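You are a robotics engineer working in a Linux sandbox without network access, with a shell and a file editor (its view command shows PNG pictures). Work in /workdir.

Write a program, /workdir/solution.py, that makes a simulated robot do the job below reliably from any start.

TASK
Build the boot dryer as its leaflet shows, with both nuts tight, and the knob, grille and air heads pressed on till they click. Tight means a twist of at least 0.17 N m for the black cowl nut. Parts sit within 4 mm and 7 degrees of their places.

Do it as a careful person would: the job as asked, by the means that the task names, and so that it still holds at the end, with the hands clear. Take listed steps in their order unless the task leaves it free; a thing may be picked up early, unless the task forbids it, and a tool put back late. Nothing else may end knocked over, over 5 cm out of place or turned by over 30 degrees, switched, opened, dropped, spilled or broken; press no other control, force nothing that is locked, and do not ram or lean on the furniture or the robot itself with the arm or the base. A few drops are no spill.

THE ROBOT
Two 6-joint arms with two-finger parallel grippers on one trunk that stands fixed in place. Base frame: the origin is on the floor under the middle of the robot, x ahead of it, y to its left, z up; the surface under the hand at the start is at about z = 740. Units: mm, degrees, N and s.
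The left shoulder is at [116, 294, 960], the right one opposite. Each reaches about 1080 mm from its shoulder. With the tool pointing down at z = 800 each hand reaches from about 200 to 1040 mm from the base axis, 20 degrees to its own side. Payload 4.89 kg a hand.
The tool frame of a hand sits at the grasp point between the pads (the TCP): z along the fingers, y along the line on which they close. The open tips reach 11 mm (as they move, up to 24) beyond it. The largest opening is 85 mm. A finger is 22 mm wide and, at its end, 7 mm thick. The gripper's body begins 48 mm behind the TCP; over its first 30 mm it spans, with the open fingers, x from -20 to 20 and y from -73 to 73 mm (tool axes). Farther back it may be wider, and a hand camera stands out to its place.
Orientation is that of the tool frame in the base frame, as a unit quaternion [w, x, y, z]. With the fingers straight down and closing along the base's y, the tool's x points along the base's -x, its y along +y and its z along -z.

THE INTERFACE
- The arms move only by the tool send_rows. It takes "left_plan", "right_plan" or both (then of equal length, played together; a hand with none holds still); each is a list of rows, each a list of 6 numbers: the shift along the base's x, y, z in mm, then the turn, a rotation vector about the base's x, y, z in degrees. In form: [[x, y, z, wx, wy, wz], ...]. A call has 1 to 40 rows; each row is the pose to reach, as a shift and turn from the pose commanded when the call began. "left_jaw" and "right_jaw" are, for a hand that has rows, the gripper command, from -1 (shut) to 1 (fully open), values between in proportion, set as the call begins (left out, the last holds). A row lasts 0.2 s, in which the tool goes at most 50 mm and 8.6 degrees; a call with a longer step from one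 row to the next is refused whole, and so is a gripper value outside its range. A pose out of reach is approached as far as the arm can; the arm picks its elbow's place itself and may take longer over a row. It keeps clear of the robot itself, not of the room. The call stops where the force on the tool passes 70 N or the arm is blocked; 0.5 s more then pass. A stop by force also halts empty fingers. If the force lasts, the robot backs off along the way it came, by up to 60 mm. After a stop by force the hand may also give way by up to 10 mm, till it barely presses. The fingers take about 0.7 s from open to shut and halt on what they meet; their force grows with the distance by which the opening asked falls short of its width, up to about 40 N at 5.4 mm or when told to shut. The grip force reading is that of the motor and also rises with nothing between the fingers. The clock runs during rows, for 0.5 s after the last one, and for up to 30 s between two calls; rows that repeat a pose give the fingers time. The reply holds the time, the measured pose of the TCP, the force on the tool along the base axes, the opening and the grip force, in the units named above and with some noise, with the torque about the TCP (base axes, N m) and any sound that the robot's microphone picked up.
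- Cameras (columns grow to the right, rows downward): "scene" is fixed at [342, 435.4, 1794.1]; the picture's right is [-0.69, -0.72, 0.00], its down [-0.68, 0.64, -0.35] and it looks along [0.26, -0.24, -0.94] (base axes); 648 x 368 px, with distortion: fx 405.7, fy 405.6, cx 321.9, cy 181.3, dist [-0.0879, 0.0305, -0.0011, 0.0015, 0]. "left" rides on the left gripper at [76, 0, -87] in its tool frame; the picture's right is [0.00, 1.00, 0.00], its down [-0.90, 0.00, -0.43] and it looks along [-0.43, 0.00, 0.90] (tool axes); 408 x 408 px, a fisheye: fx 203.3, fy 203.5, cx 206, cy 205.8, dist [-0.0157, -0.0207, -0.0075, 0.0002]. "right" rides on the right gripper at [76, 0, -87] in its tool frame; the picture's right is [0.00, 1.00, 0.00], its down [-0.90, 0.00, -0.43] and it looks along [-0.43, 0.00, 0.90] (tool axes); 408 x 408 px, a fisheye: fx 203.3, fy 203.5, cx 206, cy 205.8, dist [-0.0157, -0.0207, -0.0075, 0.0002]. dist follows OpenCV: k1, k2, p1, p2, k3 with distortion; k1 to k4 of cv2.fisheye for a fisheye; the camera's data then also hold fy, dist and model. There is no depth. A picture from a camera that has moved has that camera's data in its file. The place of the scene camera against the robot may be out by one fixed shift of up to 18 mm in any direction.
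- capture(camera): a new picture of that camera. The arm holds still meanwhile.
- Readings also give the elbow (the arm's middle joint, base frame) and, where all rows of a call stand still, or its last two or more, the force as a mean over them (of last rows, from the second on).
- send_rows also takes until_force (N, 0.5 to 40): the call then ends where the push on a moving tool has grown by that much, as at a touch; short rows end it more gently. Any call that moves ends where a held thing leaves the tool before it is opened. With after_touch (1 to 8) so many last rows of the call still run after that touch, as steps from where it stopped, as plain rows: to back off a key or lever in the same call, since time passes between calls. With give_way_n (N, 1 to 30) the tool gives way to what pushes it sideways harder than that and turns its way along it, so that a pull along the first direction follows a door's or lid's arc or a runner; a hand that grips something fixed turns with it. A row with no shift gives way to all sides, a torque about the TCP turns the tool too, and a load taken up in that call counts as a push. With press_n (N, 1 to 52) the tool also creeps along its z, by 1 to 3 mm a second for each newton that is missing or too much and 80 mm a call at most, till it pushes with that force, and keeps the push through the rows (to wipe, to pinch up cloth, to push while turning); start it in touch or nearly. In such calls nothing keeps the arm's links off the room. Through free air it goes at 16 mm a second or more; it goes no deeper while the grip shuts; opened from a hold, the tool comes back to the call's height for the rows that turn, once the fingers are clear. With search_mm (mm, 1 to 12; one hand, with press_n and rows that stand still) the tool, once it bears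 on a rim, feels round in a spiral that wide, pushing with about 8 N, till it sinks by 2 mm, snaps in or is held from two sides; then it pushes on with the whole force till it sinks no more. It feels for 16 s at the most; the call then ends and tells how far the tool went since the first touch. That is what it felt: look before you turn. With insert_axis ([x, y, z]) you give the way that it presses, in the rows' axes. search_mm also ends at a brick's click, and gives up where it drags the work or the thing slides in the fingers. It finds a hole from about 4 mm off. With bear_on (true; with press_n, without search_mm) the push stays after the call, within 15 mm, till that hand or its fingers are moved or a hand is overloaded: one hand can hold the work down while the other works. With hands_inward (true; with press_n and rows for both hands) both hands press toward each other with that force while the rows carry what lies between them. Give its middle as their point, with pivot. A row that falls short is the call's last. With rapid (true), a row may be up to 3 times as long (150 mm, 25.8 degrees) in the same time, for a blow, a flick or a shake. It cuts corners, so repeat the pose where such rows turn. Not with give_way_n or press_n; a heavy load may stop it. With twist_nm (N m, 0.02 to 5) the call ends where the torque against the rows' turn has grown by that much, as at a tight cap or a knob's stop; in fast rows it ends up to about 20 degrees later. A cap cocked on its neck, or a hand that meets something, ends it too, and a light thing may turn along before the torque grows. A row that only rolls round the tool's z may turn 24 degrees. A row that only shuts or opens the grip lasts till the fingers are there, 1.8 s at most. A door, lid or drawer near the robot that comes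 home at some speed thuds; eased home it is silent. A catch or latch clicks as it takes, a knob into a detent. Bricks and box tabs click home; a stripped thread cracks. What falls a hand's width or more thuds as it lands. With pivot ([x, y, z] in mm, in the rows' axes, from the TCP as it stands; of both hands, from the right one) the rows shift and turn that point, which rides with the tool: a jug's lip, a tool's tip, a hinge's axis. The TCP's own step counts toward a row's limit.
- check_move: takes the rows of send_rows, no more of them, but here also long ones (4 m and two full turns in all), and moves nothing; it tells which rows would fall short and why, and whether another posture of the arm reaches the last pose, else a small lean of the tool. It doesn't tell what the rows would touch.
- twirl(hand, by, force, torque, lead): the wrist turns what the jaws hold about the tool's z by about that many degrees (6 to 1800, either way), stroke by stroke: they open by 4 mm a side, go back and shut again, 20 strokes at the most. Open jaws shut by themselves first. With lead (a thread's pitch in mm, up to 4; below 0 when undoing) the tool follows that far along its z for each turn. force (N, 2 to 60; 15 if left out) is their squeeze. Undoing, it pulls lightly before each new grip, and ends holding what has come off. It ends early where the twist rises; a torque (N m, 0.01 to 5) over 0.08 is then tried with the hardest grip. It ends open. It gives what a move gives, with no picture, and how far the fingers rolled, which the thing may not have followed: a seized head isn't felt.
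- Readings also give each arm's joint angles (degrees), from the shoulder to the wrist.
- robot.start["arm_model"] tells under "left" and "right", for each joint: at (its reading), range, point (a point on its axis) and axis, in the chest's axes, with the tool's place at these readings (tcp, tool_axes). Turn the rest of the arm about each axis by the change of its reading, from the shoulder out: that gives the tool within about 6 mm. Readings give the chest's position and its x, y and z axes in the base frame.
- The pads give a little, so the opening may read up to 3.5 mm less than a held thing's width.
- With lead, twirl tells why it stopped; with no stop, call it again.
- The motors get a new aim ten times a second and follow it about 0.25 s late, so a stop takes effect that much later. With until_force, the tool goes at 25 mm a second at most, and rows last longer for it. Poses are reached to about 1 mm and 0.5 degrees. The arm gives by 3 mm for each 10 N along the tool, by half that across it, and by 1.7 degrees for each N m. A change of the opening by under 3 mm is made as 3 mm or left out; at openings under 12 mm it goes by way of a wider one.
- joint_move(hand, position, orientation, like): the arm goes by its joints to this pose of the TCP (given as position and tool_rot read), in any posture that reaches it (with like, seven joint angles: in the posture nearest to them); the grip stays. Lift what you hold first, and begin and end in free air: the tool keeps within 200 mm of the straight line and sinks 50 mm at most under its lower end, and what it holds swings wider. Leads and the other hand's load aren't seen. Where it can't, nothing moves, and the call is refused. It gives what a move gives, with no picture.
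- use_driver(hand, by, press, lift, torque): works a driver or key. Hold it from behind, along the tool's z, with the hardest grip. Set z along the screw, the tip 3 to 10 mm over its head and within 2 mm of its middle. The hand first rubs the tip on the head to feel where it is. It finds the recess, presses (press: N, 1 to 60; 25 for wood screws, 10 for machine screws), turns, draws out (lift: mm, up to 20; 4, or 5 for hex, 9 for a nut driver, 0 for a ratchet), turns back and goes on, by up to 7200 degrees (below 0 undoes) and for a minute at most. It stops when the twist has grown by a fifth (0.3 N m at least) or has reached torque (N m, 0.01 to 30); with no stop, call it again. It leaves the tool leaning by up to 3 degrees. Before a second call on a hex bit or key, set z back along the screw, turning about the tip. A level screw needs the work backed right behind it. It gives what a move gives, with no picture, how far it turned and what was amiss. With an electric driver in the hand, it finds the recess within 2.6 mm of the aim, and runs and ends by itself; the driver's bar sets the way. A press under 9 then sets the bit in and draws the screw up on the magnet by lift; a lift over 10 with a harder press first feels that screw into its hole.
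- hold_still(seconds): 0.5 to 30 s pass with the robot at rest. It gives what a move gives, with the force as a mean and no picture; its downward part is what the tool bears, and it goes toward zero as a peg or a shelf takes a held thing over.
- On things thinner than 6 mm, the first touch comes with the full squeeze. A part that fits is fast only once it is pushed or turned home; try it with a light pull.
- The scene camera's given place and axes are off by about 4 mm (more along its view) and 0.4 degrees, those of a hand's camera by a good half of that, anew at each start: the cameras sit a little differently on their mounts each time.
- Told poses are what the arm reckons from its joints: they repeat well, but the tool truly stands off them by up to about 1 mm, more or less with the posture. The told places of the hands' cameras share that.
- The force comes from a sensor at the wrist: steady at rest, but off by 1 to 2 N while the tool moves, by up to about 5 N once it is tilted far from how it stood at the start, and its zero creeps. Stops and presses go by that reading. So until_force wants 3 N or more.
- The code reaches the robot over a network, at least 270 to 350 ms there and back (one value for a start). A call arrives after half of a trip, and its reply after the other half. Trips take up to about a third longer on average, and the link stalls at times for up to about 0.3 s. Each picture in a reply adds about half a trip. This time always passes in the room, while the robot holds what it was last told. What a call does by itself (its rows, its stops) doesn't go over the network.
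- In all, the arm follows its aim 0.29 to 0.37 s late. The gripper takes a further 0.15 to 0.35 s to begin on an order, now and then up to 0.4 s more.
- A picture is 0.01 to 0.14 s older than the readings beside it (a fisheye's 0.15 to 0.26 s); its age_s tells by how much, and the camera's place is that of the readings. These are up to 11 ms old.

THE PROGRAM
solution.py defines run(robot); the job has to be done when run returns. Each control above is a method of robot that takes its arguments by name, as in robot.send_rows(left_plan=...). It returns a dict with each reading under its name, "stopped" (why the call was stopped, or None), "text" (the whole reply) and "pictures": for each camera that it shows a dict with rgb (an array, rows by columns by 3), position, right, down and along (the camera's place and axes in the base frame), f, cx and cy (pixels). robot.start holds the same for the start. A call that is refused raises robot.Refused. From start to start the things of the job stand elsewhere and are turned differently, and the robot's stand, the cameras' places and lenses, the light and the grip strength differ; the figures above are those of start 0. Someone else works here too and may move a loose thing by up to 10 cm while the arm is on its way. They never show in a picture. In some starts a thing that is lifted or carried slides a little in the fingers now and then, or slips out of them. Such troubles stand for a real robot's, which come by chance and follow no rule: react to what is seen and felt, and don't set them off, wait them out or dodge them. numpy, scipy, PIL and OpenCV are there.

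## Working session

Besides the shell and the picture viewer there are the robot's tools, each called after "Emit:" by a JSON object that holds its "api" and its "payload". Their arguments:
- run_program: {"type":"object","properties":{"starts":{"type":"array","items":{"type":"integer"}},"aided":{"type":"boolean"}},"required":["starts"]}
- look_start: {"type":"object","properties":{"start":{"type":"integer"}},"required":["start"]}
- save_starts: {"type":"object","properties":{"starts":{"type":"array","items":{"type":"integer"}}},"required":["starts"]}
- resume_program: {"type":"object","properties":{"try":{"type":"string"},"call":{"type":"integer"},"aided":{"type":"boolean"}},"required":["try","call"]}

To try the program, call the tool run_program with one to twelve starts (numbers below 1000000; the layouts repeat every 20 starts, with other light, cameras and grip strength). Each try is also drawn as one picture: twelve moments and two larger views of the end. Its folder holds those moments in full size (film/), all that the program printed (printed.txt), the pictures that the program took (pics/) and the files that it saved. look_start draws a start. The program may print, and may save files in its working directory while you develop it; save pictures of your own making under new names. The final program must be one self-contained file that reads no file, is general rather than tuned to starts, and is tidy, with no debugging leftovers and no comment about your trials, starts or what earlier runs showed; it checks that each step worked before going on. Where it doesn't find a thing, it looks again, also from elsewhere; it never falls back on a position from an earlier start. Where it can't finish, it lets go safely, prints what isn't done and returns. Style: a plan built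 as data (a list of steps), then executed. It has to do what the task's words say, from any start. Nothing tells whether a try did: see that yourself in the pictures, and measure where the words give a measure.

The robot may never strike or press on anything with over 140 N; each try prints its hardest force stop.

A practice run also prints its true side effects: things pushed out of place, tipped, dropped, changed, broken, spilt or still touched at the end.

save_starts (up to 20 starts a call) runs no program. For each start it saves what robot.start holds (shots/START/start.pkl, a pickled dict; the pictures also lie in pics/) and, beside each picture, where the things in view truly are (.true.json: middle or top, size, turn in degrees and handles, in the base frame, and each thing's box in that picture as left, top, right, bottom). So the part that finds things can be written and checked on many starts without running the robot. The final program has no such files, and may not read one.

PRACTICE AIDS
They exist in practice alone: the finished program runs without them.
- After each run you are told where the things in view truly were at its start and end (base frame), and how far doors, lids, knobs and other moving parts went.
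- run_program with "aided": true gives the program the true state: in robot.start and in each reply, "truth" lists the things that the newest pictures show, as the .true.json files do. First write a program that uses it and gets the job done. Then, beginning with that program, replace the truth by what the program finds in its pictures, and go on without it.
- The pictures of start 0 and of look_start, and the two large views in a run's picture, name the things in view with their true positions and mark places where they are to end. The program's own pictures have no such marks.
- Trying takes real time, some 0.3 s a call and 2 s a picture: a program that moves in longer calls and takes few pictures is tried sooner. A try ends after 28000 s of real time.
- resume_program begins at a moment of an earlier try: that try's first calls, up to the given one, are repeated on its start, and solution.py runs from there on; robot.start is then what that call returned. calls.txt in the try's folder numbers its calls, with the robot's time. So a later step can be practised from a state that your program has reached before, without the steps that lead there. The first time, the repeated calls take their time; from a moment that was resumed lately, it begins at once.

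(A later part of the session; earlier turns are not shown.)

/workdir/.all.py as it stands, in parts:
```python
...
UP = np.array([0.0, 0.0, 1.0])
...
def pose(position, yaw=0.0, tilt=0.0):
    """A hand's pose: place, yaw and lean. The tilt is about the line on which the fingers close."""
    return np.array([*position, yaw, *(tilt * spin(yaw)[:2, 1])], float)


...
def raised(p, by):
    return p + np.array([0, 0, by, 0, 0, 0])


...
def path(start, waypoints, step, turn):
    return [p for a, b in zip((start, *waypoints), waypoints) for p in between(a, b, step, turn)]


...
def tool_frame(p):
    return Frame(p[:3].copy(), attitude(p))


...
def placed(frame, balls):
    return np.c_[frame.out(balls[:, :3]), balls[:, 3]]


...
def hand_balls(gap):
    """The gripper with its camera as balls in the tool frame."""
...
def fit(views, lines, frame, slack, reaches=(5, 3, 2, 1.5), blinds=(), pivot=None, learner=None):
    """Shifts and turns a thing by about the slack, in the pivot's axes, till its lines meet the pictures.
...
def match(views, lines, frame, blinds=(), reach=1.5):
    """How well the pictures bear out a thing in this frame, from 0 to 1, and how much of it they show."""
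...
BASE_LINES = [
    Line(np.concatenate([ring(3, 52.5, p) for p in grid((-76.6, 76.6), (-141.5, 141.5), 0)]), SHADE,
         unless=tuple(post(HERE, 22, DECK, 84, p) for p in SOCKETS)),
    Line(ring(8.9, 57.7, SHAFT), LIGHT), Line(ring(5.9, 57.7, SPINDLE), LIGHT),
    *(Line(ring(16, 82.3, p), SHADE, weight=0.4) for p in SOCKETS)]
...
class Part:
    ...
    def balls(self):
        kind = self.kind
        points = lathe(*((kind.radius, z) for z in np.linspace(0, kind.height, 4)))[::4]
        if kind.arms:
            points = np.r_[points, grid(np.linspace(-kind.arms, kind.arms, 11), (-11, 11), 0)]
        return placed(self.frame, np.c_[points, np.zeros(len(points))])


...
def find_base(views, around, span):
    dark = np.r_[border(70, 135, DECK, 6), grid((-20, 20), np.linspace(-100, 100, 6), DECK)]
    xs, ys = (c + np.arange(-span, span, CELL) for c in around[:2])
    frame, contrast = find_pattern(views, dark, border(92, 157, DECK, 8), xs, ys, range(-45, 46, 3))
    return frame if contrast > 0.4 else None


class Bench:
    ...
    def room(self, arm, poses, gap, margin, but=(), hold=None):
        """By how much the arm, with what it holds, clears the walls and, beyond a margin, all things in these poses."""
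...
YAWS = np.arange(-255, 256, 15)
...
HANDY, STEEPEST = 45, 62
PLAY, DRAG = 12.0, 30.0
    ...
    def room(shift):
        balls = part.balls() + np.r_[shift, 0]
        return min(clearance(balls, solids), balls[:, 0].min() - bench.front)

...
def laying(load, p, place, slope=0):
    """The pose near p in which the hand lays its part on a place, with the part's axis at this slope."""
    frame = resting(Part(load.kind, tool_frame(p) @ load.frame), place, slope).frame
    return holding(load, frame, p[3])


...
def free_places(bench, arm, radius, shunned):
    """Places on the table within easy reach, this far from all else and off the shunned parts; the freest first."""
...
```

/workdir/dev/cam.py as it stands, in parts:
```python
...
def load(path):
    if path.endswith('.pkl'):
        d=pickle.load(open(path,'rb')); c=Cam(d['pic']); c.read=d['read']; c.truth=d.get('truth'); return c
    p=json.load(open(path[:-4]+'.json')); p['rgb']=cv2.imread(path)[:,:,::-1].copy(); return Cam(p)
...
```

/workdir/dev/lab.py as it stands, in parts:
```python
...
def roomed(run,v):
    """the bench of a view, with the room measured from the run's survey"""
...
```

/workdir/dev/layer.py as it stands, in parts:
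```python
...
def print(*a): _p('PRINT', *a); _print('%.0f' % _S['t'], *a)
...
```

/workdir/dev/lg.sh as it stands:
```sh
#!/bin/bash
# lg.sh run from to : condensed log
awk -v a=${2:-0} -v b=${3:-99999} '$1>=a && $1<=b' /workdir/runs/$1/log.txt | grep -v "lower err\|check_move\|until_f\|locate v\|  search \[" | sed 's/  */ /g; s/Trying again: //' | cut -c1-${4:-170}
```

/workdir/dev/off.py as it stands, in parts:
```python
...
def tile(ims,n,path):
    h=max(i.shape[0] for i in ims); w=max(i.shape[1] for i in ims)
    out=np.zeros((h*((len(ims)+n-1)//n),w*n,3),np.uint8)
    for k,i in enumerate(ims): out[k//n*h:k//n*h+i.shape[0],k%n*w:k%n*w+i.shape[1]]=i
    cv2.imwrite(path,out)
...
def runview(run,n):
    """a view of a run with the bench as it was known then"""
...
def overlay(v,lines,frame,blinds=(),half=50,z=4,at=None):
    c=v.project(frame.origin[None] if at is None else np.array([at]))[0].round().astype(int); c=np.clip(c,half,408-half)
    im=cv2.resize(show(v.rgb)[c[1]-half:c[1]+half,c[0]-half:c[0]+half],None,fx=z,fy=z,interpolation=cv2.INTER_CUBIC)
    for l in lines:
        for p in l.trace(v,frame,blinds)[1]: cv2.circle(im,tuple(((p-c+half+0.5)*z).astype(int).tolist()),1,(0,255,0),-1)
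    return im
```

```bash
cd /workdir && dev/lg.sh 027_start183 0 300 200; echo; for k in 180:100:175 186:35:260; do IFS=: read a b c <<< $k; echo ---- $a; dev/lg.sh 027_start$a $b $c 200; done
```

```text
 37 #28 survey [474.5 300.3 739.8] -0.0 mount [ 0.6 3.5 -1.6 0.1 0.2 -0.1] missing []
 37 #28 STEP 0 heat knob
 58 #35 pick True heat knob [393.7 578.5 749. ] tilt 0 hand [394. 579.1 768.2 105. 0.1 -0.1] gap 27.7 true [ 1.3 -0.5 0. ] t0
 62 #37 z 887.9 F [-0.1, -0.2, 0.2] Mz 0.01 gap 0.0 | stopped in row 9 (left hand): the held thing left the tool | None 
 62 #37 PRINT the heat knob slipped out of the fingers.
 67 #42 suspect v11 heat knob [388.8 484.9 749. ] axis [ 0. -0. -100.] m 0.95 true [-0.8 -0.9 -0. ] t180
 97 #56 FOUND v14 heat knob [388.6 483.1 749. ] axis [ -0. -0. -100.] tilt 180 m 0.72 true [-0.6 0.9 -0. ] t180
 97 #56 searched []
 97 #56 STEP 0 heat knob
 116 #64 pick True heat knob [388.3 483.9 749. ] tilt 180 hand [384.9 496.9 766.7 105. -43.4 -12.1] gap 27.1 true [ 0.7 0.1 -0. ] t180
 116 #64 put down heat knob
 133 #69 load v17 slid [ 0.9 0. -0.9] turn [ 0. -0. -0.] m 0.65 true [ 0.2 -0.4 -0.8] t179
 140 #73 laid [662.8 -47.6 749. ] slope 180 hand [ 652.7 -56.8 836.4 -135. 32. -31.4]
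 155 #81 pick True heat knob [664.1 -48. 749. ] tilt 180 hand [ 655.5 -57.6 766.9 -134.8 31.7 -31.9] gap 27.1 true [-0.1 -1. -0. ] t180
 155 #81 put down heat knob
 161 #84 load v20 slid [-1.9 0. 1.8] turn [ 0. -0. -0.] m 0.93 true [-0.8 -1.4 1.2] t179
 169 #88 laid [662.8 -47.6 749. ] slope 180 hand [ 654.1 -56.9 838.4 -135.1 31.9 -31.5]
 184 #96 pick True heat knob [663. -49.1 749. ] tilt 180 hand [ 653.9 -58.2 767.4 -135. 31.8 -31.6] gap 27.1 true [ 0. -0.9 -0. ] t179
 184 #96 put down heat knob
 189 #99 load v23 slid [ 0.1 0. -0.1] turn [0. 0. 0.] m 0.73 true [-0.6 -1. 0.4] t179
 197 #103 laid [662.6 -48. 749. ] slope 180 hand [ 653.5 -57. 836.9 -135.1 31.5 -31.7]
 211 #111 pick True heat knob [663.2 -48.2 749. ] tilt 180 hand [ 654.2 -56.5 766.6 -135.1 31.7 -31.7] gap 27.7 true [-0.2 -0.8 -0. ] t179
 211 #111 put down heat knob
 217 #114 load v26 slid [ 0.2 0. -0.2] turn [-0. 0. 0.] m 0.75 true [-0.5 -0.4 0.1] t179
 226 #118 laid [662.5 -48.6 749. ] slope 180 hand [ 653.4 -57. 836.4 -135.1 31.7 -31.7]
 240 #126 pick True heat knob [663.2 -49.2 749. ] tilt 180 hand [ 654.4 -58.4 766.5 -134.9 32. -31.8] gap 27.7 true [-0.2 -0.8 -0. ] t179
 240 #126 put down heat knob
 245 #129 load v29 slid [-0. 0. 0.] turn [-0. -0. 0.] m 0.73 true [-0.3 -0.2 0.1] t179
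 252 #133 laid [662.3 -47.8 749. ] slope 180 hand [ 653.6 -56.8 836.1 -134.9 31.9 -32.1]
 266 #141 pick True heat knob [663. -48.4 749. ] tilt 180 hand [ 653.4 -57.6 766.5 -135.5 31.5 -31.8] gap 27.7 true [-1. -0.6 -0. ] t179
 266 #141 put down heat knob
 272 #144 load v32 slid [-0.6 0. 0.6] turn [-0. 0. 0.] m 0.74 true [-1. -1. 0.8] t179
 280 #148 laid [663. -48. 749.] slope 180 hand [ 653.7 -57.6 836. -135.1 31.8 -31.6]
 294 #156 pick True heat knob [663.4 -49. 749. ] tilt 180 hand [ 654.3 -57.9 766.9 -134.9 31.9 -31.7] gap 27.7 true [-0.4 -0. -0. ] t179
 294 #156 put down heat knob
 299 #159 load v35 slid [ 0.4 0. -0.4] turn [ 0. -0. -0.] m 0.83 true [ 0.3 -0.2 0.3] t179

---- 180
 105 #58 pick True fan wheel [469.6 30. 747. ] tilt 0 hand [469.7 29.9 765. 89.8 0. 0. ] gap 36.7 true [-0.6 -1. 0. ] t0
 109 #61 load v15 slid [ 0. -0. -0.7] turn [ 0. -0. 0.] m 0.89 true [-0.5 -1.5 -0.7] t0
 123 #68 inspect v16 fan wheel score 0.98 h 0.1 true [-1.1 -0.8 -0.3] t0
 123 #68 STEP 2 fan cowl
 139 #76 PRINT the fingers did not get hold of the fan cowl.
 147 #82 suspect v19 fan cowl [501.1 307.8 757. ] axis [ 0. 0. 100.] m 0.84 true [-1.1 0.2 0. ] t0
 175 #96 FOUND v22 fan cowl [501.6 308.4 757. ] axis [ -0. -0. 100.] tilt 0 m 0.79 true [-1.6 -0.4 -0. ] t0
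 175 #96 searched []
 175 #96 STEP 2 fan cowl
---- 186
 37 #28 survey [670.9 197. 739.9] -0.1 mount [-1.7 2.1 4.5 -0.1 -0. 0.1] missing []
 37 #28 STEP 0 heat knob
 54 #31 JUMP v9 long air tube [614.3 387.7 740. ] [619.3 388.8 740. ] true [-2.3 1.2 0. ] t0
 54 #31 JUMP v9 short air tube [717.2 388.8 740. ] [722.7 390. 740. ] true [-2.7 2. 0. ] t0
 54 #31 JUMP v9 air head [508.1 559.2 740. ] [513.8 561. 740. ] true [ 168.2 -107. 0. ] t0
 54 #31 JUMP v9 air head [679. 450.7 740. ] [684.2 451.8 740. ] true [-2.2 2.2 0. ] t0
 54 #31 JUMP v9 cedar cartridge [704. 528.8 740. ] [710.1 530.4 740. ] true [-4.1 0.6 0. ] t0
 54 #31 JUMP v9 fan cowl [474.8 341. 740. ] [479.8 342.1 740. ] true [-1.8 1.9 0. ] t0
 54 #31 JUMP v9 heat knob [556.9 417.9 740. ] [562.3 419.5 740. ] true [-2.3 1.5 0. ] t0
 54 #31 JUMP v9 fan wheel [473.2 209.2 740. ] [478.1 210. 740. ] true [-2.1 2. 0. ] t0
 54 #31 JUMP v9 cowl nut [799.3 504.9 740. ] [805.5 506.8 740. ] true [-3.5 1.2 0. ] t0
 63 #35 PRINT the fingers did not get hold of the heat knob.
 73 #41 JUMP v11 long air tube [619.4 389.7 740. ] [614. 387.1 740. ] true [3. 2.9 0. ] t0
 73 #41 JUMP v11 short air tube [722.7 390. 740. ] [717.7 388. 740. ] true [2.3 4. 0. ] t0
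 73 #41 JUMP v11 air head [513.8 561. 740. ] [508.2 559.3 740. ] true [ 173.8 -105.3 0. ] t0
 73 #41 JUMP v11 air head [684.2 451.8 740. ] [678.4 450.7 740. ] true [3.6 3.3 0. ] t0
 73 #41 JUMP v11 cedar cartridge [710.1 530.4 740. ] [704.5 528.4 740. ] true [1.5 2.6 0. ] t0
 73 #41 JUMP v11 fan cowl [479.3 342.7 740. ] [474.6 340.4 740. ] true [3.4 3.6 0. ] t0
 73 #41 JUMP v11 cowl nut [806.7 508. 740. ] [799.3 505. 740. ] true [2.7 3. 0. ] t0
 73 #41 suspect v11 heat knob [563.4 365.1 754. ] axis [ -1. -100. -0.] m 0.82 true [ 2.6 3.9 -5. ] t0
 98 #55 FOUND v14 heat knob [563.3 366.6 749. ] axis [ 0. 0. 100.] tilt 0 m 0.53 true [ 2.7 2.4 -0. ] t0
 98 #55 searched []
 98 #55 STEP 0 heat knob
 106 #59 JUMP v15 long air tube [614. 387.1 740. ] [618.6 391.5 740. ] true [-1.6 -1.5 0. ] t0
 106 #59 JUMP v15 short air tube [717.7 388. 740. ] [722.5 392.8 740. ] true [-2.5 -0.8 0. ] t0
 106 #59 JUMP v15 air head [678.4 450.7 740. ] [684.6 454.6 740. ] true [-2.6 -0.6 0. ] t0
 106 #59 JUMP v15 cedar cartridge [704.5 528.4 740. ] [709.8 533.5 740. ] true [-3.8 -2.5 0. ] t0
 106 #59 JUMP v15 cedar cartridge [761.3 387.1 740. ] [767.4 391.1 740. ] true [-3.4 -1.1 0. ] t0
 106 #59 JUMP v15 dust filter [470.6 106.7 740. ] [475.4 110.3 740. ] true [-1.4 -0.3 0. ] t0
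 106 #59 JUMP v15 fan wheel [473.2 209. 740. ] [478.1 212.4 740. ] true [-2.1 -0.4 0. ] t0
 106 #59 JUMP v15 cowl nut [799.3 505. 740. ] [805.4 509.8 740. ] true [-3.4 -1.8 0. ] t0
 106 #59 JUMP v15 heat knob [563.3 366.6 740. ] [568.6 370. 740. ] true [-2.6 -1. -0. ] t0
 115 #63 pick True heat knob [568.1 370. 749. ] tilt 0 hand [565.2 371.8 770.2 150. -7.3 -12.7] gap 27.5 true [-0.1 1. -0. ] t0
 121 #67 load v17 slid [ 0. -0. -0.] turn [0. 0. 0.] m 0.29 true [-0.5 0.9 0.2] t0
 136 #75 inspect v18 heat knob score 0.93 h -5.2 true [ 0.1 -2.1 5.1] t20
 136 #75 JUMP v18 air head [672.1 -22.3 740. ] [677.2 -18.6 740. ] true [ 4.8 472.6 0. ] t0
 136 #75 JUMP v18 air head [742.6 -17.6 740. ] [748.1 -13.9 740. ] true [-66.1 467.9 0. ] t0
 136 #75 JUMP v18 cedar cartridge [796.4 113.9 740. ] [802.3 118.5 740. ] true [-3.3 -1.5 0. ] t0
 136 #75 JUMP v18 fan grille [533.7 -22.2 740. ] [538.2 -18.8 740. ] true [-1.2 -0.2 0. ] t0
 147 #79 STEP 1 fan wheel
 152 #83 JUMP v19 fan cowl [474.6 340.4 740. ] [480.8 345. 740. ] true [-2.8 -1. 0. ] t0
 152 #83 JUMP v19 cowl nut [456.7 -42.1 740. ] [462. -39.2 740. ] true [-2. 0.2 0. ] t0
 161 #87 pick True fan wheel [478.2 213. 747. ] tilt 0 hand [478.3 213.3 764.8 150.3 -0.1 -0.2] gap 38.1 true [-1.2 1. 0. ] t0
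 165 #90 load v21 slid [ 0. -0. 0.] turn [0. 0. 0.] m 0.33 true [-0.5 1. 0.2] t0
 177 #95 press_n=8 search_=4 insert_=[0, 0, -1] z 821.9 F [-0.1, 0.4, 1.0] Mz 0.0 gap 38.1 | stopped in row 2 (left hand): it sank and bears again, or is held from two sides | None {'the left tool wen
 180 #98 inspect v22 fan wheel score 0.79 h 0.9 true [-2.1 -0.7 0.1] t0
 180 #98 STEP 2 fan cowl
 186 #102 JUMP v23 air head [508.2 559.3 740. ] [513.4 559.7 740. ] true [ 168.6 -105.7 0. ] t0
 195 #106 pick True fan cowl [479.8 342.4 757. ] tilt 0 hand [480.6 342.7 771.7 94. -0.2 -0.1] gap 57.6 true [1.2 1.6 0. ] t0
 199 #109 load v25 slid [ 0. -0. -0.8] turn [ 0. -0. -1.1] m 0.47 true [ 0.1 1.5 -1.3] t0
 215 #114 press_n=8 search_=4 insert_=[0, 0, -1] z 837.7 F [0.1, 1.7, 1.2] Mz 0.02 gap 57.6 | stopped in row 2 (left hand): it sank and bears again, or is held from two sides | None {'the left tool we
 215 #114 PRINT the fan cowl did not go on.
 216 #115 STEP 2 fan cowl
 218 #118 load v26 slid [ 0. -0. 0.] turn [0. 0. 0.] m 0.21 true [-0.2 2.3 -0.8] t8
 234 #123 press_n=8 search_=4 insert_=[0, 0, -1] z 826.0 F [-0.1, 0.2, 0.7] Mz 0.02 gap 57.6 | stopped in row 2 (left hand): it sank and bears again, or is held from two sides | None {'the left tool w
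 238 #126 inspect v27 fan cowl score 0.94 h -0.9 true [-2. 0.9 0.1] t0
 238 #126 STEP 3 cowl nut
 252 #134 pick True cowl nut [461.5 -40.9 747. ] tilt 0 hand [461.9 -41.1 766.6 90.4 -0.1 -0.4] gap 24.8 true [0.5 1.9 0. ] t0
 256 #137 load v30 slid [-0. -0. 0.] turn [0. 0. 0.] m 0.31 true [-0.3 1.9 -0.1] t0
```

```bash
cd /workdir && dev/lg.sh 027_start181 120 640 200
```

```text
 124 #67 inspect v16 fan wheel score 0.96 h 0.7 true [-0.1 -1.3 0.3] t0
 124 #67 STEP 2 fan cowl
 140 #75 pick True fan cowl [524.3 85.6 757. ] tilt 0 hand [524.4 85.6 772.2 59.6 -0.1 0.1] gap 57.6 true [-0.3 -1.6 0. ] t0
 143 #77 z 898.1 F [0.7, -0.1, -0.9] Mz 0.0 gap 3.2 | stopped in row 10 (left hand): the held thing left the tool | None 
 143 #77 PRINT the fan cowl slipped out of the fingers.
 145 #78 STEP 2 fan cowl
 147 #80 inspect v19 fan cowl score 0.01 h 0.1 true [-93.2 -35.6 -54.7] t180
 154 #85 inspect v20 fan cowl score 0.02 h 0.0 true [-93. -35.3 -54.7] t180
 154 #85 PRINT the fan cowl is not seen on its place.
 162 #91 suspect v21 fan cowl [540.2 152.2 757. ] axis [ 0. -0. -100.] m 0.79 true [ 0.8 -1.2 -0. ] t180
 192 #105 FOUND v24 fan cowl [540.7 152.3 757. ] axis [ 0. -0. -100.] tilt 180 m 0.61 true [ 0.3 -1.3 -0. ] t180
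 192 #105 searched []
 192 #105 STEP 2 fan cowl
 220 #113 pick True fan cowl [541.6 151.9 757. ] tilt 180 hand [ 536. 144.4 766.6 -125.3 48.8 -34.6] gap 56.4 true [2.4 3.1 5. ] t168
 220 #113 put down fan cowl
 226 #116 load v27 slid [ 0. -0. -0.] turn [0. 0. 0.] m 0.07 true [ 1.7 2. -5.6] t71
 234 #120 laid [510.3 155. 806.9] slope 60 hand [ 513.5 167.3 896.6 -105.2 -58. 15.6]
 240 #124 GONE v28 fan cowl [514.1 169.3 798.4] true [ 30.7 -29. -42.9] t160
 249 #129 suspect v29 fan cowl [543.4 126.8 757. ] axis [ -0. -0. -100.] m 0.73 true [-2.4 -0.8 7. ] t160
 277 #143 FOUND v32 fan cowl [541.2 127.4 765.5] axis [ 35. -1. -94.] tilt 160 m 0.85 true [-0.2 -1.4 -1.5] t160
 277 #143 searched []
 277 #143 pick False fan cowl [510.3 155. 806.9] tilt 60 hand [543.3 126.7 843.4 109.6 23.4 8.4] gap 85.2 true [ 30.7 -29. -42.9] t160
 306 #152 pick True fan cowl [540.7 126.6 765.5] tilt 160 hand [ 544.5 125.8 778.4 -184.9 2.5 29.9] gap 56.0 true [ 0.3 -0.6 -1.5] t160
 306 #152 put down fan cowl
 311 #155 load v35 slid [-0. -0. -0.] turn [0. 0. 0.] m 0.20 true [ 1.8 -0.2 -1.1] t90
 319 #159 laid [510.2 155.2 815.6] slope 90 hand [ 499.6 152.3 896.7 -165.1 10.1 -38.2]
 328 #163 GONE v36 fan cowl [493.7 150.8 815.6] true [ 34.8 56.8 -58.6] t180
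 335 #168 suspect v37 fan cowl [545.7 213. 757. ] axis [ 0. -0. -100.] m 0.94 true [-0.7 -1. -0. ] t180
 363 #182 FOUND v40 fan cowl [546. 212.5 757. ] axis [ 0. -0. -100.] tilt 180 m 0.61 true [-1. -0.5 -0. ] t180
 363 #182 searched []
 363 #182 pick False fan cowl [510.2 155.2 815.6] tilt 90 hand [545.6 213.2 843.1 110. 23.4 8.7] gap 84.8 true [ 34.8 56.8 -58.6] t180
 386 #192 pick True fan cowl [547.6 213.3 757. ] tilt 180 hand [539.4 208.9 768.2 30.2 26.2 -45.4] gap 58.0 true [-2.6 -1.3 1. ] t177
 386 #192 put down fan cowl
 391 #195 load v43 slid [-2.6 -0.3 3.3] turn [ 0.8 -0. -1.1] m 0.54 true [1.1 1. 7.9] t94
 400 #199 laid [510.9 155. 807.8] slope 90 hand [518.6 162.8 888.3 45.2 -26.7 26.3]
 406 #203 GONE v44 fan cowl [522.6 167.4 807.8] true [ -3.9 -32. -39.8] t81
 414 #208 suspect v45 fan cowl [505.5 122.4 769. ] axis [85. 52. -0.] m 0.59 true [ 1.5 0.6 -1. ] t81
 441 #222 FOUND v48 fan cowl [506.8 123.3 769.1] axis [83. 53. 17.] tilt 80 m 0.77 true [ 0.2 -0.3 -1.1] t81
 441 #222 searched []
 441 #222 pick False fan cowl [510.9 155. 807.8] tilt 90 hand [506.3 122.3 843.4 110.2 23.3 8.5] gap 85.2 true [ -3.9 -32. -39.8] t81
 463 #230 pick True fan cowl [507.3 124.2 769.1] tilt 80 hand [517.2 130.7 778.7 32. -19.8 31.8] gap 58.0 true [-1.3 -1.2 -1.1] t80
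 463 #230 put down fan cowl
 467 #233 load v51 slid [-0.2 0. -0.2] turn [-0.6 -0. -0.6] m 0.62 true [ 1.7 0.9 -2.7] t1
 476 #237 laid [510.3 154.1 757. ] slope 0 hand [504.9 149.1 843.1 45.1 30.4 -30.1]
 492 #245 pick True fan cowl [512.3 156. 757. ] tilt 0 hand [512.9 156. 771.8 -43.9 0.1 -0.1] gap 57.6 true [-0.3 -0. -0. ] t0
 496 #248 load v54 slid [ 0. 0. -1.4] turn [ 0. -0. 0.9] m 0.55 true [-0.3 0.1 -0.9] t0
 510 #253 press_n=8 search_=4 insert_=[0, 0, -1] z 826.3 F [1.0, -1.4, 1.3] Mz 0.01 gap 57.6 | stopped in row 2 (left hand): it sank and bears again, or is held from two sides | None {'the left tool w
 513 #256 inspect v55 fan cowl score 0.92 h 0.5 true [-0.3 0. 0.3] t0
 513 #256 STEP 3 cowl nut
 528 #264 pick True cowl nut [ 580. -195. 747.] tilt 0 hand [ 579.8 -195.2 766.8 -89.7 -0.2 -0.2] gap 24.8 true [ 0. -0. 0.] t0
 533 #267 load v58 slid [-0. 0. -0.2] turn [-0. -0. -0.] m 0.59 true [ 0.1 -0.2 0. ] t0
 546 #272 press_n=8 search_=4 insert_=[0, 0, -1] z 833.7 F [1.2, 0.2, 1.2] Mz 0.0 gap 24.8 | stopped in row 2 (left hand): it sank and bears again, or is held from two sides | None {'the left tool wen
 623 #281 twirl hand=left by=1800 lead=1.0 torque=0.25 z 829.9 F [1.1, 0.1, 1.0] Mz 0.01 gap 37.6 | None | None {'fingers rolled': 980.0, 'strokes': 6}
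```

```bash
cd /workdir && cat dev/t74.py | head -40; cat dev/lab.py; cat > dev/t88.py <<'EOF'
exec(open('/workdir/dev/off.py').read())
run='027_start186'
vs=[runview(run,n) for n in range(9)]; arm=vs[0].arm
for v in vs: v.arm=arm
arm.mount=np.zeros(6)
base=find_base(vs,(670,200),60); print(base.origin,base.yaw)
base=fit(vs, BASE_LINES[:1], base, (20, 20, 0, 0, 0, 5), (10, 6, 4)); print(base.origin,base.yaw)
b=base
for reaches in ((4,3,2,1.5,1.5),(4,3,2,1.5,1.5),(8,6,4,3,2,1.5,1.5)):
    b=fit(vs, BASE_LINES, b, (20, 20, 1, 0, 0, 5), reaches, learner=arm)
    print(b.origin.round(1),round(b.yaw,2),arm.mount.round(2),np.round(match(vs,BASE_LINES[:1],b),2),np.round(match(vs,BASE_LINES,b),2),[round(match([v],BASE_LINES,b)[0],2) for v in vs])
    if reaches[0]==4: ims=[overlay(v,BASE_LINES,b,half=130,z=2.5,at=b.origin+50*UP) for v in vs]
tile(ims,3,'/workdir/pics/t88.png')
EOF
python dev/t88.py
```

```text
exec(open('/workdir/dev/lab.py').read())
run='023_start148'
for n in (70,71,72,76,77,79):
    v=runview(run,n); b=roomed(run,v); t=time.time()
    print(n,[(p.middle.round(),round(p.frame.tilt),round(match([v],p.kind.lines,p.frame,b.blinds())[0],2)) for p in b.suspects(LONG_TUBE,v)],round(time.time()-t,1))
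# replay surveys
def replay(run):
    vs=[]; n=0
    while (w:=runview(run,n)).bench is None: vs.append(w); n+=1
    for v in vs: v.arm.mount=w.arm.mount
    b=Bench(w.bench.base); b.measure_room(vs); t=time.time()
    for k in KINDS: b.find(k,vs)
    T={}
    for v in vs:
        for x in v.truth or []: T[x['name'],tuple(np.round(x['centre'],-1))]=x
    bad=[(p.kind.name,p.middle.round()) for p in b.parts if not any(x['name'].endswith(p.kind.name) and math.dist(x['centre'],p.middle)<6 for x in T.values())]
    print(run,len(vs),'lacking',[k.name for k in b.lacking()],'unconfirmed',bad,round(time.time()-t,1))
for d in sorted(glob.glob('/workdir/runs/023*')): replay(os.path.basename(d))
exec(open('/workdir/dev/off.py').read())
np.set_printoptions(suppress=True,precision=2,linewidth=200)
def labelled(runs=('016_start102','016_start109','016_start111','016_start118')):
    """groups of views of one laid part: (run, kind, frame, [view numbers])"""
    out={}
    for run in runs:
        for l in open(f'/workdir/runs/{run}/labels.txt'):
            n,name,o,x=eval(l); out.setdefault((run,name,tuple(o)),(run,KIND[name],Frame(np.array(o),np.array(x)),[]))[3].append(n)
    return list(out.values())
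def true_of(views,part):
    T=[t for v in views for t in (v.truth or []) if t['name'].endswith(part.kind.name)]
    return min(T,key=lambda t:math.dist(t['centre'],part.middle)) if T else None
_rooms={}
def roomed(run,v):
    """the bench of a view, with the room measured from the run's survey"""
    if run not in _rooms:
        path=f'/workdir/runs/{run}/room.pkl'
        if not os.path.exists(path):
            vs=[]; n=0
            while (w:=runview(run,n)).bench is None: w.arm.mount=v.arm.mount; vs.append(w); n+=1
            b=w.bench; parts=b.parts; b.parts=[]; b.measure_room(vs); b.parts=parts; b.measure_clutter(vs)
            pickle.dump((b.xs,b.ys,b.front,[[(s.frame.origin,s.frame.axes,s.low,s.high) for s in L] for L in (b.walls,b.leaflet,b.clutter)]),open(path,'wb'))
        _rooms[run]=pickle.load(open(path,'rb'))
    b=v.bench; b.xs,b.ys,b.front,S=_rooms[run]
    b.walls,b.leaflet,b.clutter=[[Solid(Frame(o,x),lo,hi) for o,x,lo,hi in L] for L in S]
    return b
[670. 204. 740.] 0.0
[666.61046864 198.27316075 740.        ] 0.02919731562592668
[670.9 197.  739.9] -0.09 [-1.74  2.09  4.47 -0.08 -0.    0.09] [0.75 4.88] [0.7  5.69] [np.float64(0.85), np.float64(0.9), np.float64(0.96), np.float64(0.91), np.float64(0.81), np.float64(0.87), np.float64(0.33), np.float64(0.94), np.float64(0.27)]
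[673.4 199.5 739.8] -0.14 [ 0.76  3.76  5.55 -0.15  0.01  0.1 ] [0.93 4.87] [0.93 5.65] [np.float64(0.84), np.float64(0.91), np.float64(0.97), np.float64(0.92), np.float64(0.82), np.float64(0.87), np.float64(0.98), np.float64(0.94), np.float64(0.96)]
[673.4 199.5 739.7] -0.14 [ 0.76  3.76  5.58 -0.15  0.01  0.1 ] [0.93 4.87] [0.93 5.65] [np.float64(0.84), np.float64(0.91), np.float64(0.97), np.float64(0.92), np.float64(0.82), np.float64(0.86), np.float64(0.98), np.float64(0.94), np.float64(0.96)]
```

View /workdir/pics/t88.png

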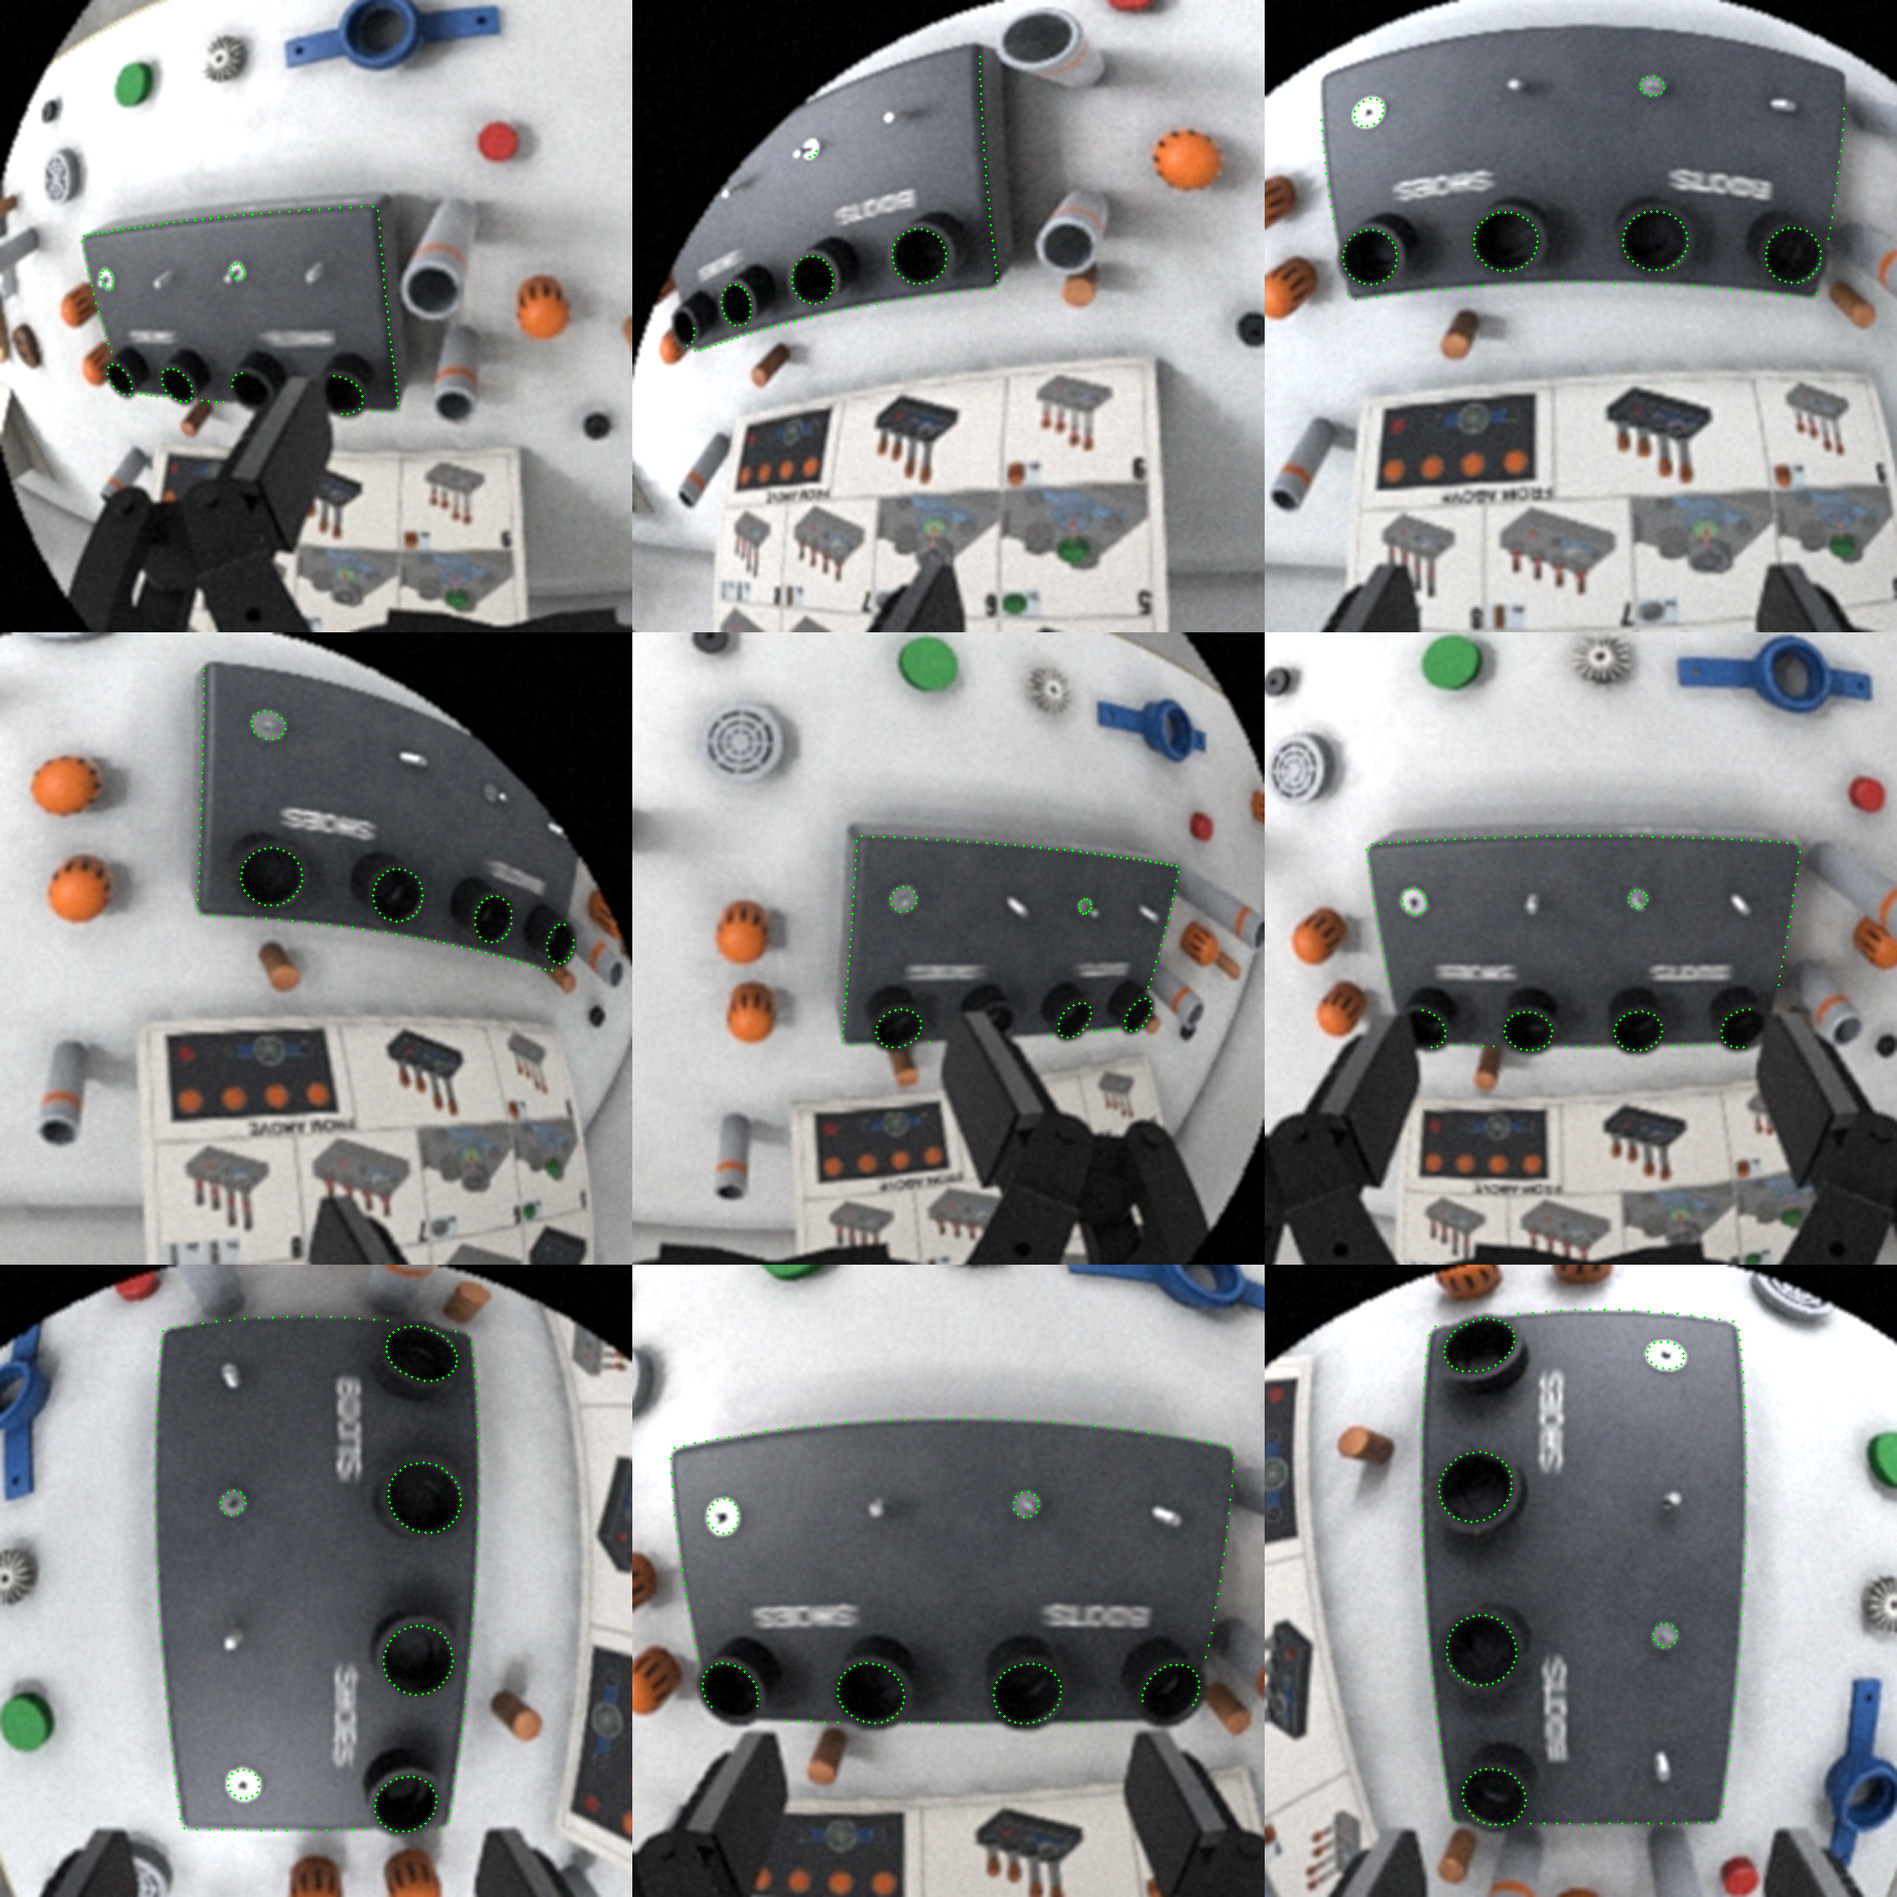

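```bash
cd /workdir && cat > dev/t89.py <<'EOF'
exec(open('/workdir/dev/off.py').read())
np.set_printoptions(suppress=True,precision=2,linewidth=200)
for d in sorted(glob.glob('/workdir/runs/02[34567]_start*')):
    run=os.path.basename(d); vs=[]; n=0
    while (w:=runview(run,n)).bench is None: vs.append(w); n+=1
    arm=vs[0].arm
    for v in vs: v.arm=arm
    out=[]
    for mode in range(3):
        arm.mount=np.zeros(6)
        base=find_base(vs,w.bench.base.origin,60)
        if mode<2: base=fit(vs, BASE_LINES[:1], base, (20, 20, 0, 0, 0, 5), (10, 6, 4))
        for reaches in ([(4,3,2,1.5,1.5)],[(8,6,4,4,3,3,2,1.5,1.5)],[(10,8,6,4,3,2),(4,3,2,1.5,1.5)])[mode]:
            base=fit(vs, BASE_LINES, base, (20, 20, 1, 0, 0, 5), reaches, learner=arm)
        out.append((base.origin,arm.mount[:3],min(match([v],BASE_LINES,base)[0] for v in vs)))
    print(run[4:],len(vs),out[2][1],' | '.join('%.1f %.1f %.2f'%(math.dist(o[0],out[2][0]),math.dist(o[1],out[2][1]),o[2]) for o in out),flush=True)
EOF
time python dev/t89.py
```

```text
start140 9 [ 3.29  1.1  -1.21] 0.0 0.0 0.79 | 0.0 0.0 0.79 | 0.0 0.0 0.79
start141 9 [-1.13  0.16  1.21] 0.0 0.0 0.78 | 0.0 0.0 0.78 | 0.0 0.0 0.78
start144 9 [-0.84  0.92  1.72] 0.2 0.2 0.76 | 0.2 0.2 0.76 | 0.0 0.0 0.75
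start146 9 [ 2.76 -1.06 -2.93] 0.0 0.0 0.80 | 0.0 0.0 0.80 | 0.0 0.0 0.80
start147 9 [ 1.84  1.81 -2.16] 0.1 0.1 0.77 | 0.1 0.1 0.77 | 0.0 0.0 0.77
start148 9 [0.65 1.38 0.68] 0.1 0.1 0.83 | 0.1 0.1 0.83 | 0.0 0.0 0.83
start150 9 [ 1.57 -0.8  -0.43] 0.2 0.2 0.82 | 0.2 0.2 0.81 | 0.0 0.0 0.81
start153 9 [ 0.68  0.99 -6.79] 0.0 0.0 0.81 | 0.0 0.0 0.81 | 0.0 0.0 0.81
start140 9 [ 3.4   1.01 -0.93] 0.0 0.0 0.80 | 0.0 0.0 0.80 | 0.0 0.0 0.80
start142 9 [ 1.27  2.78 -4.66] 0.0 0.0 0.83 | 0.0 0.0 0.83 | 0.0 0.0 0.83
start143 9 [2.21 1.49 1.13] 0.1 0.1 0.83 | 0.0 0.1 0.83 | 0.0 0.0 0.83
start145 9 [2.35 1.17 6.38] 0.1 0.1 0.84 | 0.1 0.1 0.84 | 0.0 0.0 0.84
start147 9 [ 2.08  1.9  -2.21] 0.1 0.1 0.79 | 0.1 0.1 0.79 | 0.0 0.0 0.79
start148 9 [0.99 1.12 0.59] 0.1 0.1 0.81 | 0.1 0.1 0.81 | 0.0 0.0 0.81
start149 9 [ 0.72 -0.49  4.66] 0.0 0.0 0.79 | 0.0 0.0 0.79 | 0.0 0.0 0.79
start151 9 [ 0.96 -0.93  8.12] 0.1 0.1 0.83 | 0.1 0.1 0.83 | 0.0 0.0 0.83
start152 9 [ 1.37 -0.39  1.66] 0.2 0.2 0.83 | 0.2 0.2 0.83 | 0.0 0.0 0.83
start154 9 [ 3.58  2.7  -3.44] 0.1 0.1 0.78 | 0.1 0.1 0.78 | 0.0 0.0 0.78
start155 9 [ 1.88 -0.67 -2.92] 0.1 0.1 0.81 | 0.1 0.1 0.81 | 0.0 0.0 0.81
start156 9 [1.98 1.61 1.79] 0.1 0.1 0.77 | 0.1 0.1 0.77 | 0.0 0.0 0.77
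start154 9 [ 3.69  2.7  -2.98] 0.0 0.0 0.81 | 0.0 0.0 0.81 | 0.0 0.0 0.81
start157 9 [-0.34  1.21  1.82] 0.1 0.1 0.82 | 0.1 0.1 0.82 | 0.0 0.0 0.82
start158 9 [2.77 2.18 2.79] 0.2 0.2 0.82 | 0.2 0.2 0.82 | 0.0 0.0 0.82
start159 9 [1.14 0.06 0.55] 0.0 0.0 0.79 | 0.0 0.0 0.79 | 0.0 0.0 0.79
start160 9 [-1.9   1.13 -1.46] 0.0 0.0 0.81 | 0.0 0.0 0.81 | 0.0 0.0 0.81
start161 9 [-0.21  0.67  1.5 ] 0.2 0.2 0.75 | 0.2 0.2 0.75 | 0.0 0.0 0.77
start162 9 [0.34 1.61 1.04] 0.0 0.0 0.80 | 0.0 0.0 0.80 | 0.0 0.0 0.80
start163 9 [-1.87 -1.01  0.29] 0.2 0.2 0.77 | 0.2 0.2 0.77 | 0.0 0.0 0.77
start164 9 [0.32 0.47 0.96] 0.1 0.1 0.83 | 0.1 0.1 0.83 | 0.0 0.0 0.83
start165 9 [0.49 0.02 1.27] 0.0 0.0 0.81 | 0.0 0.0 0.81 | 0.0 0.0 0.81
start166 9 [ 1.2   1.21 -0.52] 0.2 0.2 0.84 | 0.2 0.2 0.84 | 0.0 0.0 0.84
start168 9 [ 0.03  3.08 -2.87] 0.1 0.1 0.80 | 0.1 0.1 0.80 | 0.0 0.0 0.81
start167 9 [-1.54  1.49 -4.08] 0.0 0.0 0.82 | 0.0 0.0 0.82 | 0.0 0.0 0.82
start169 9 [ 1.04  2.95 -1.94] 0.1 0.1 0.85 | 0.1 0.1 0.85 | 0.0 0.0 0.85
start170 9 [-1.42  1.13 -2.64] 0.2 0.2 0.82 | 0.2 0.2 0.82 | 0.0 0.0 0.82
start171 9 [ 1.38 -0.25 -0.31] 0.1 0.1 0.80 | 0.1 0.1 0.80 | 0.0 0.0 0.80
start172 9 [ 0.22  1.19 -4.77] 0.0 0.0 0.82 | 0.0 0.0 0.82 | 0.0 0.0 0.82
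start173 9 [1.28 2.07 7.  ] 0.0 0.0 0.84 | 0.0 0.0 0.84 | 0.0 0.0 0.84
start174 9 [1.56 1.37 2.06] 0.1 0.1 0.79 | 0.1 0.1 0.79 | 0.0 0.0 0.79
start175 9 [ 0.22  1.4  -0.25] 0.0 0.0 0.83 | 0.0 0.0 0.83 | 0.0 0.0 0.83
start176 9 [ 1.3   0.27 -1.27] 0.1 0.1 0.80 | 0.1 0.1 0.80 | 0.0 0.0 0.80
start177 9 [-2.98  0.96 -1.17] 0.1 0.1 0.79 | 0.1 0.1 0.79 | 0.0 0.0 0.79
start178 9 [-2.4   0.76 -3.1 ] 0.1 0.1 0.82 | 0.1 0.1 0.82 | 0.0 0.0 0.82
start179 9 [ 0.46  0.64 -3.38] 0.0 0.0 0.81 | 0.0 0.0 0.81 | 0.0 0.0 0.81
start180 9 [-0.66  0.63 -1.97] 0.1 0.1 0.78 | 0.1 0.1 0.77 | 0.0 0.0 0.78
start181 9 [ 0.48  1.86 -2.08] 0.1 0.1 0.79 | 0.1 0.1 0.79 | 0.0 0.0 0.79
start182 9 [1.59 1.83 1.82] 0.0 0.0 0.82 | 0.0 0.0 0.82 | 0.0 0.0 0.82
start183 9 [ 0.57  3.47 -1.62] 0.0 0.0 0.83 | 0.0 0.0 0.83 | 0.0 0.0 0.83
start184 9 [-2.24 -1.2  -0.38] 0.2 0.1 0.82 | 0.2 0.1 0.82 | 0.0 0.0 0.82
start185 9 [1.97 2.08 0.54] 0.0 0.0 0.82 | 0.0 0.0 0.82 | 0.0 0.0 0.82
start186 9 [0.76 3.76 5.57] 3.5 3.1 0.28 | 0.1 0.1 0.82 | 0.0 0.0 0.82
start187 9 [ 2.38  0.74 -5.47] 0.1 0.1 0.82 | 0.1 0.1 0.81 | 0.0 0.0 0.82
start188 9 [ 1.52  1.   -1.7 ] 0.2 0.2 0.82 | 0.2 0.2 0.82 | 0.0 0.0 0.82
start189 9 [ 0.26 -0.35  0.02] 0.0 0.0 0.77 | 0.0 0.0 0.78 | 0.0 0.0 0.77
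start190 9 [ 3.1   3.53 -1.6 ] 0.2 0.2 0.83 | 0.2 0.2 0.83 | 0.0 0.0 0.83
start191 9 [ 1.44  2.74 -2.7 ] 0.1 0.1 0.84 | 0.1 0.1 0.84 | 0.0 0.0 0.84
real	1m43.942s
user	1m43.542s
sys	0m0.439s
```

```bash
cd /workdir && cat > dev/t90.py <<'EOF'
exec(open('/workdir/dev/lab.py').read())
run='027_start183'
v=runview(run,20); b=roomed(run,v); arm=v.arm; load=arm.load; kind=load.kind
print(arm.pose,load.frame.origin,load.frame.tilt,arm.gap)
for slope in kind.slopes:
    print('slope',slope,abs(180 - load.frame.tilt - slope))
    if abs(180 - load.frame.tilt - slope) < STEEPEST:
        for place in free_places(b, arm, kind.radius + 10, ())[:3]:
            ps=[laying(load, pose((0, 0, 0), yaw), place, slope) for yaw in YAWS[::2]]
            print(place.origin,[round(b.room(arm,[p,raised(p,80)],arm.gap+PLAY,0.5)) for p in ps])
            p=ps[5]; balls=placed(tool_frame(p),hand_balls(round(arm.gap+PLAY))); print(p,(balls[:,2]-balls[:,3]).min())
EOF
python dev/t90.py
```

```text
[ 653.7   -56.8   796.3  -135.15   32.24  -31.87] [ 2.81  0.   15.39] 44.983023970869745 27.1
slope 0 135.01697602913026
slope 90 45.01697602913026
[662.45 -47.75 740.  ] [-1000, -1000, -1000, -50, -61, -27, -26, -30, -12, -12, -11, -57, -1000, -1000, -1000, -1000, -1000, -1000]
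[ 667.09  -30.46  766.87 -105.    -43.48   11.65] 743.9135808567219
[790.45  80.25 740.  ] [-1000, -1000, -1000, -1000, -90, -114, -83, -46, -32, -22, 1, 30, -1000, -1000, -1000, -1000, -1000, -1000]
[ 795.09   97.54  766.87 -105.    -43.48   11.65] 743.9135808567219
[758.45  80.25 740.  ] [-1000, -1000, -1000, -1000, -90, -106, -80, -35, -22, -36, -18, 7, -1000, -1000, -1000, -1000, -1000, -1000]
[ 763.09   97.54  766.87 -105.    -43.48   11.65] 743.9135808567219
slope 180 44.98302397086974
[662.45 -47.75 740.  ] [-1000, -1000, -10, 13, 13, -52, -1000, -1000, -1000, -53, -58, -23, -26, -32, -1000, -1000, -1000, -1000]
[ 659.12  -60.18  766.9  -105.     43.45  -11.64] 743.9365540636581
[790.45  80.25 740.  ] [-1000, -1000, -1000, -25, 5, 28, -1000, -1000, -1000, -1000, -86, -114, -70, -44, -1000, -1000, -1000, -1000]
[ 787.12   67.82  766.9  -105.     43.45  -11.64] 743.9365540636581
[758.45  80.25 740.  ] [-1000, -1000, -1000, -36, -18, 5, -1000, -1000, -1000, -1000, -87, -105, -63, -40, -1000, -1000, -1000, -1000]
[ 755.12   67.82  766.9  -105.     43.45  -11.64] 743.9365540636581
```

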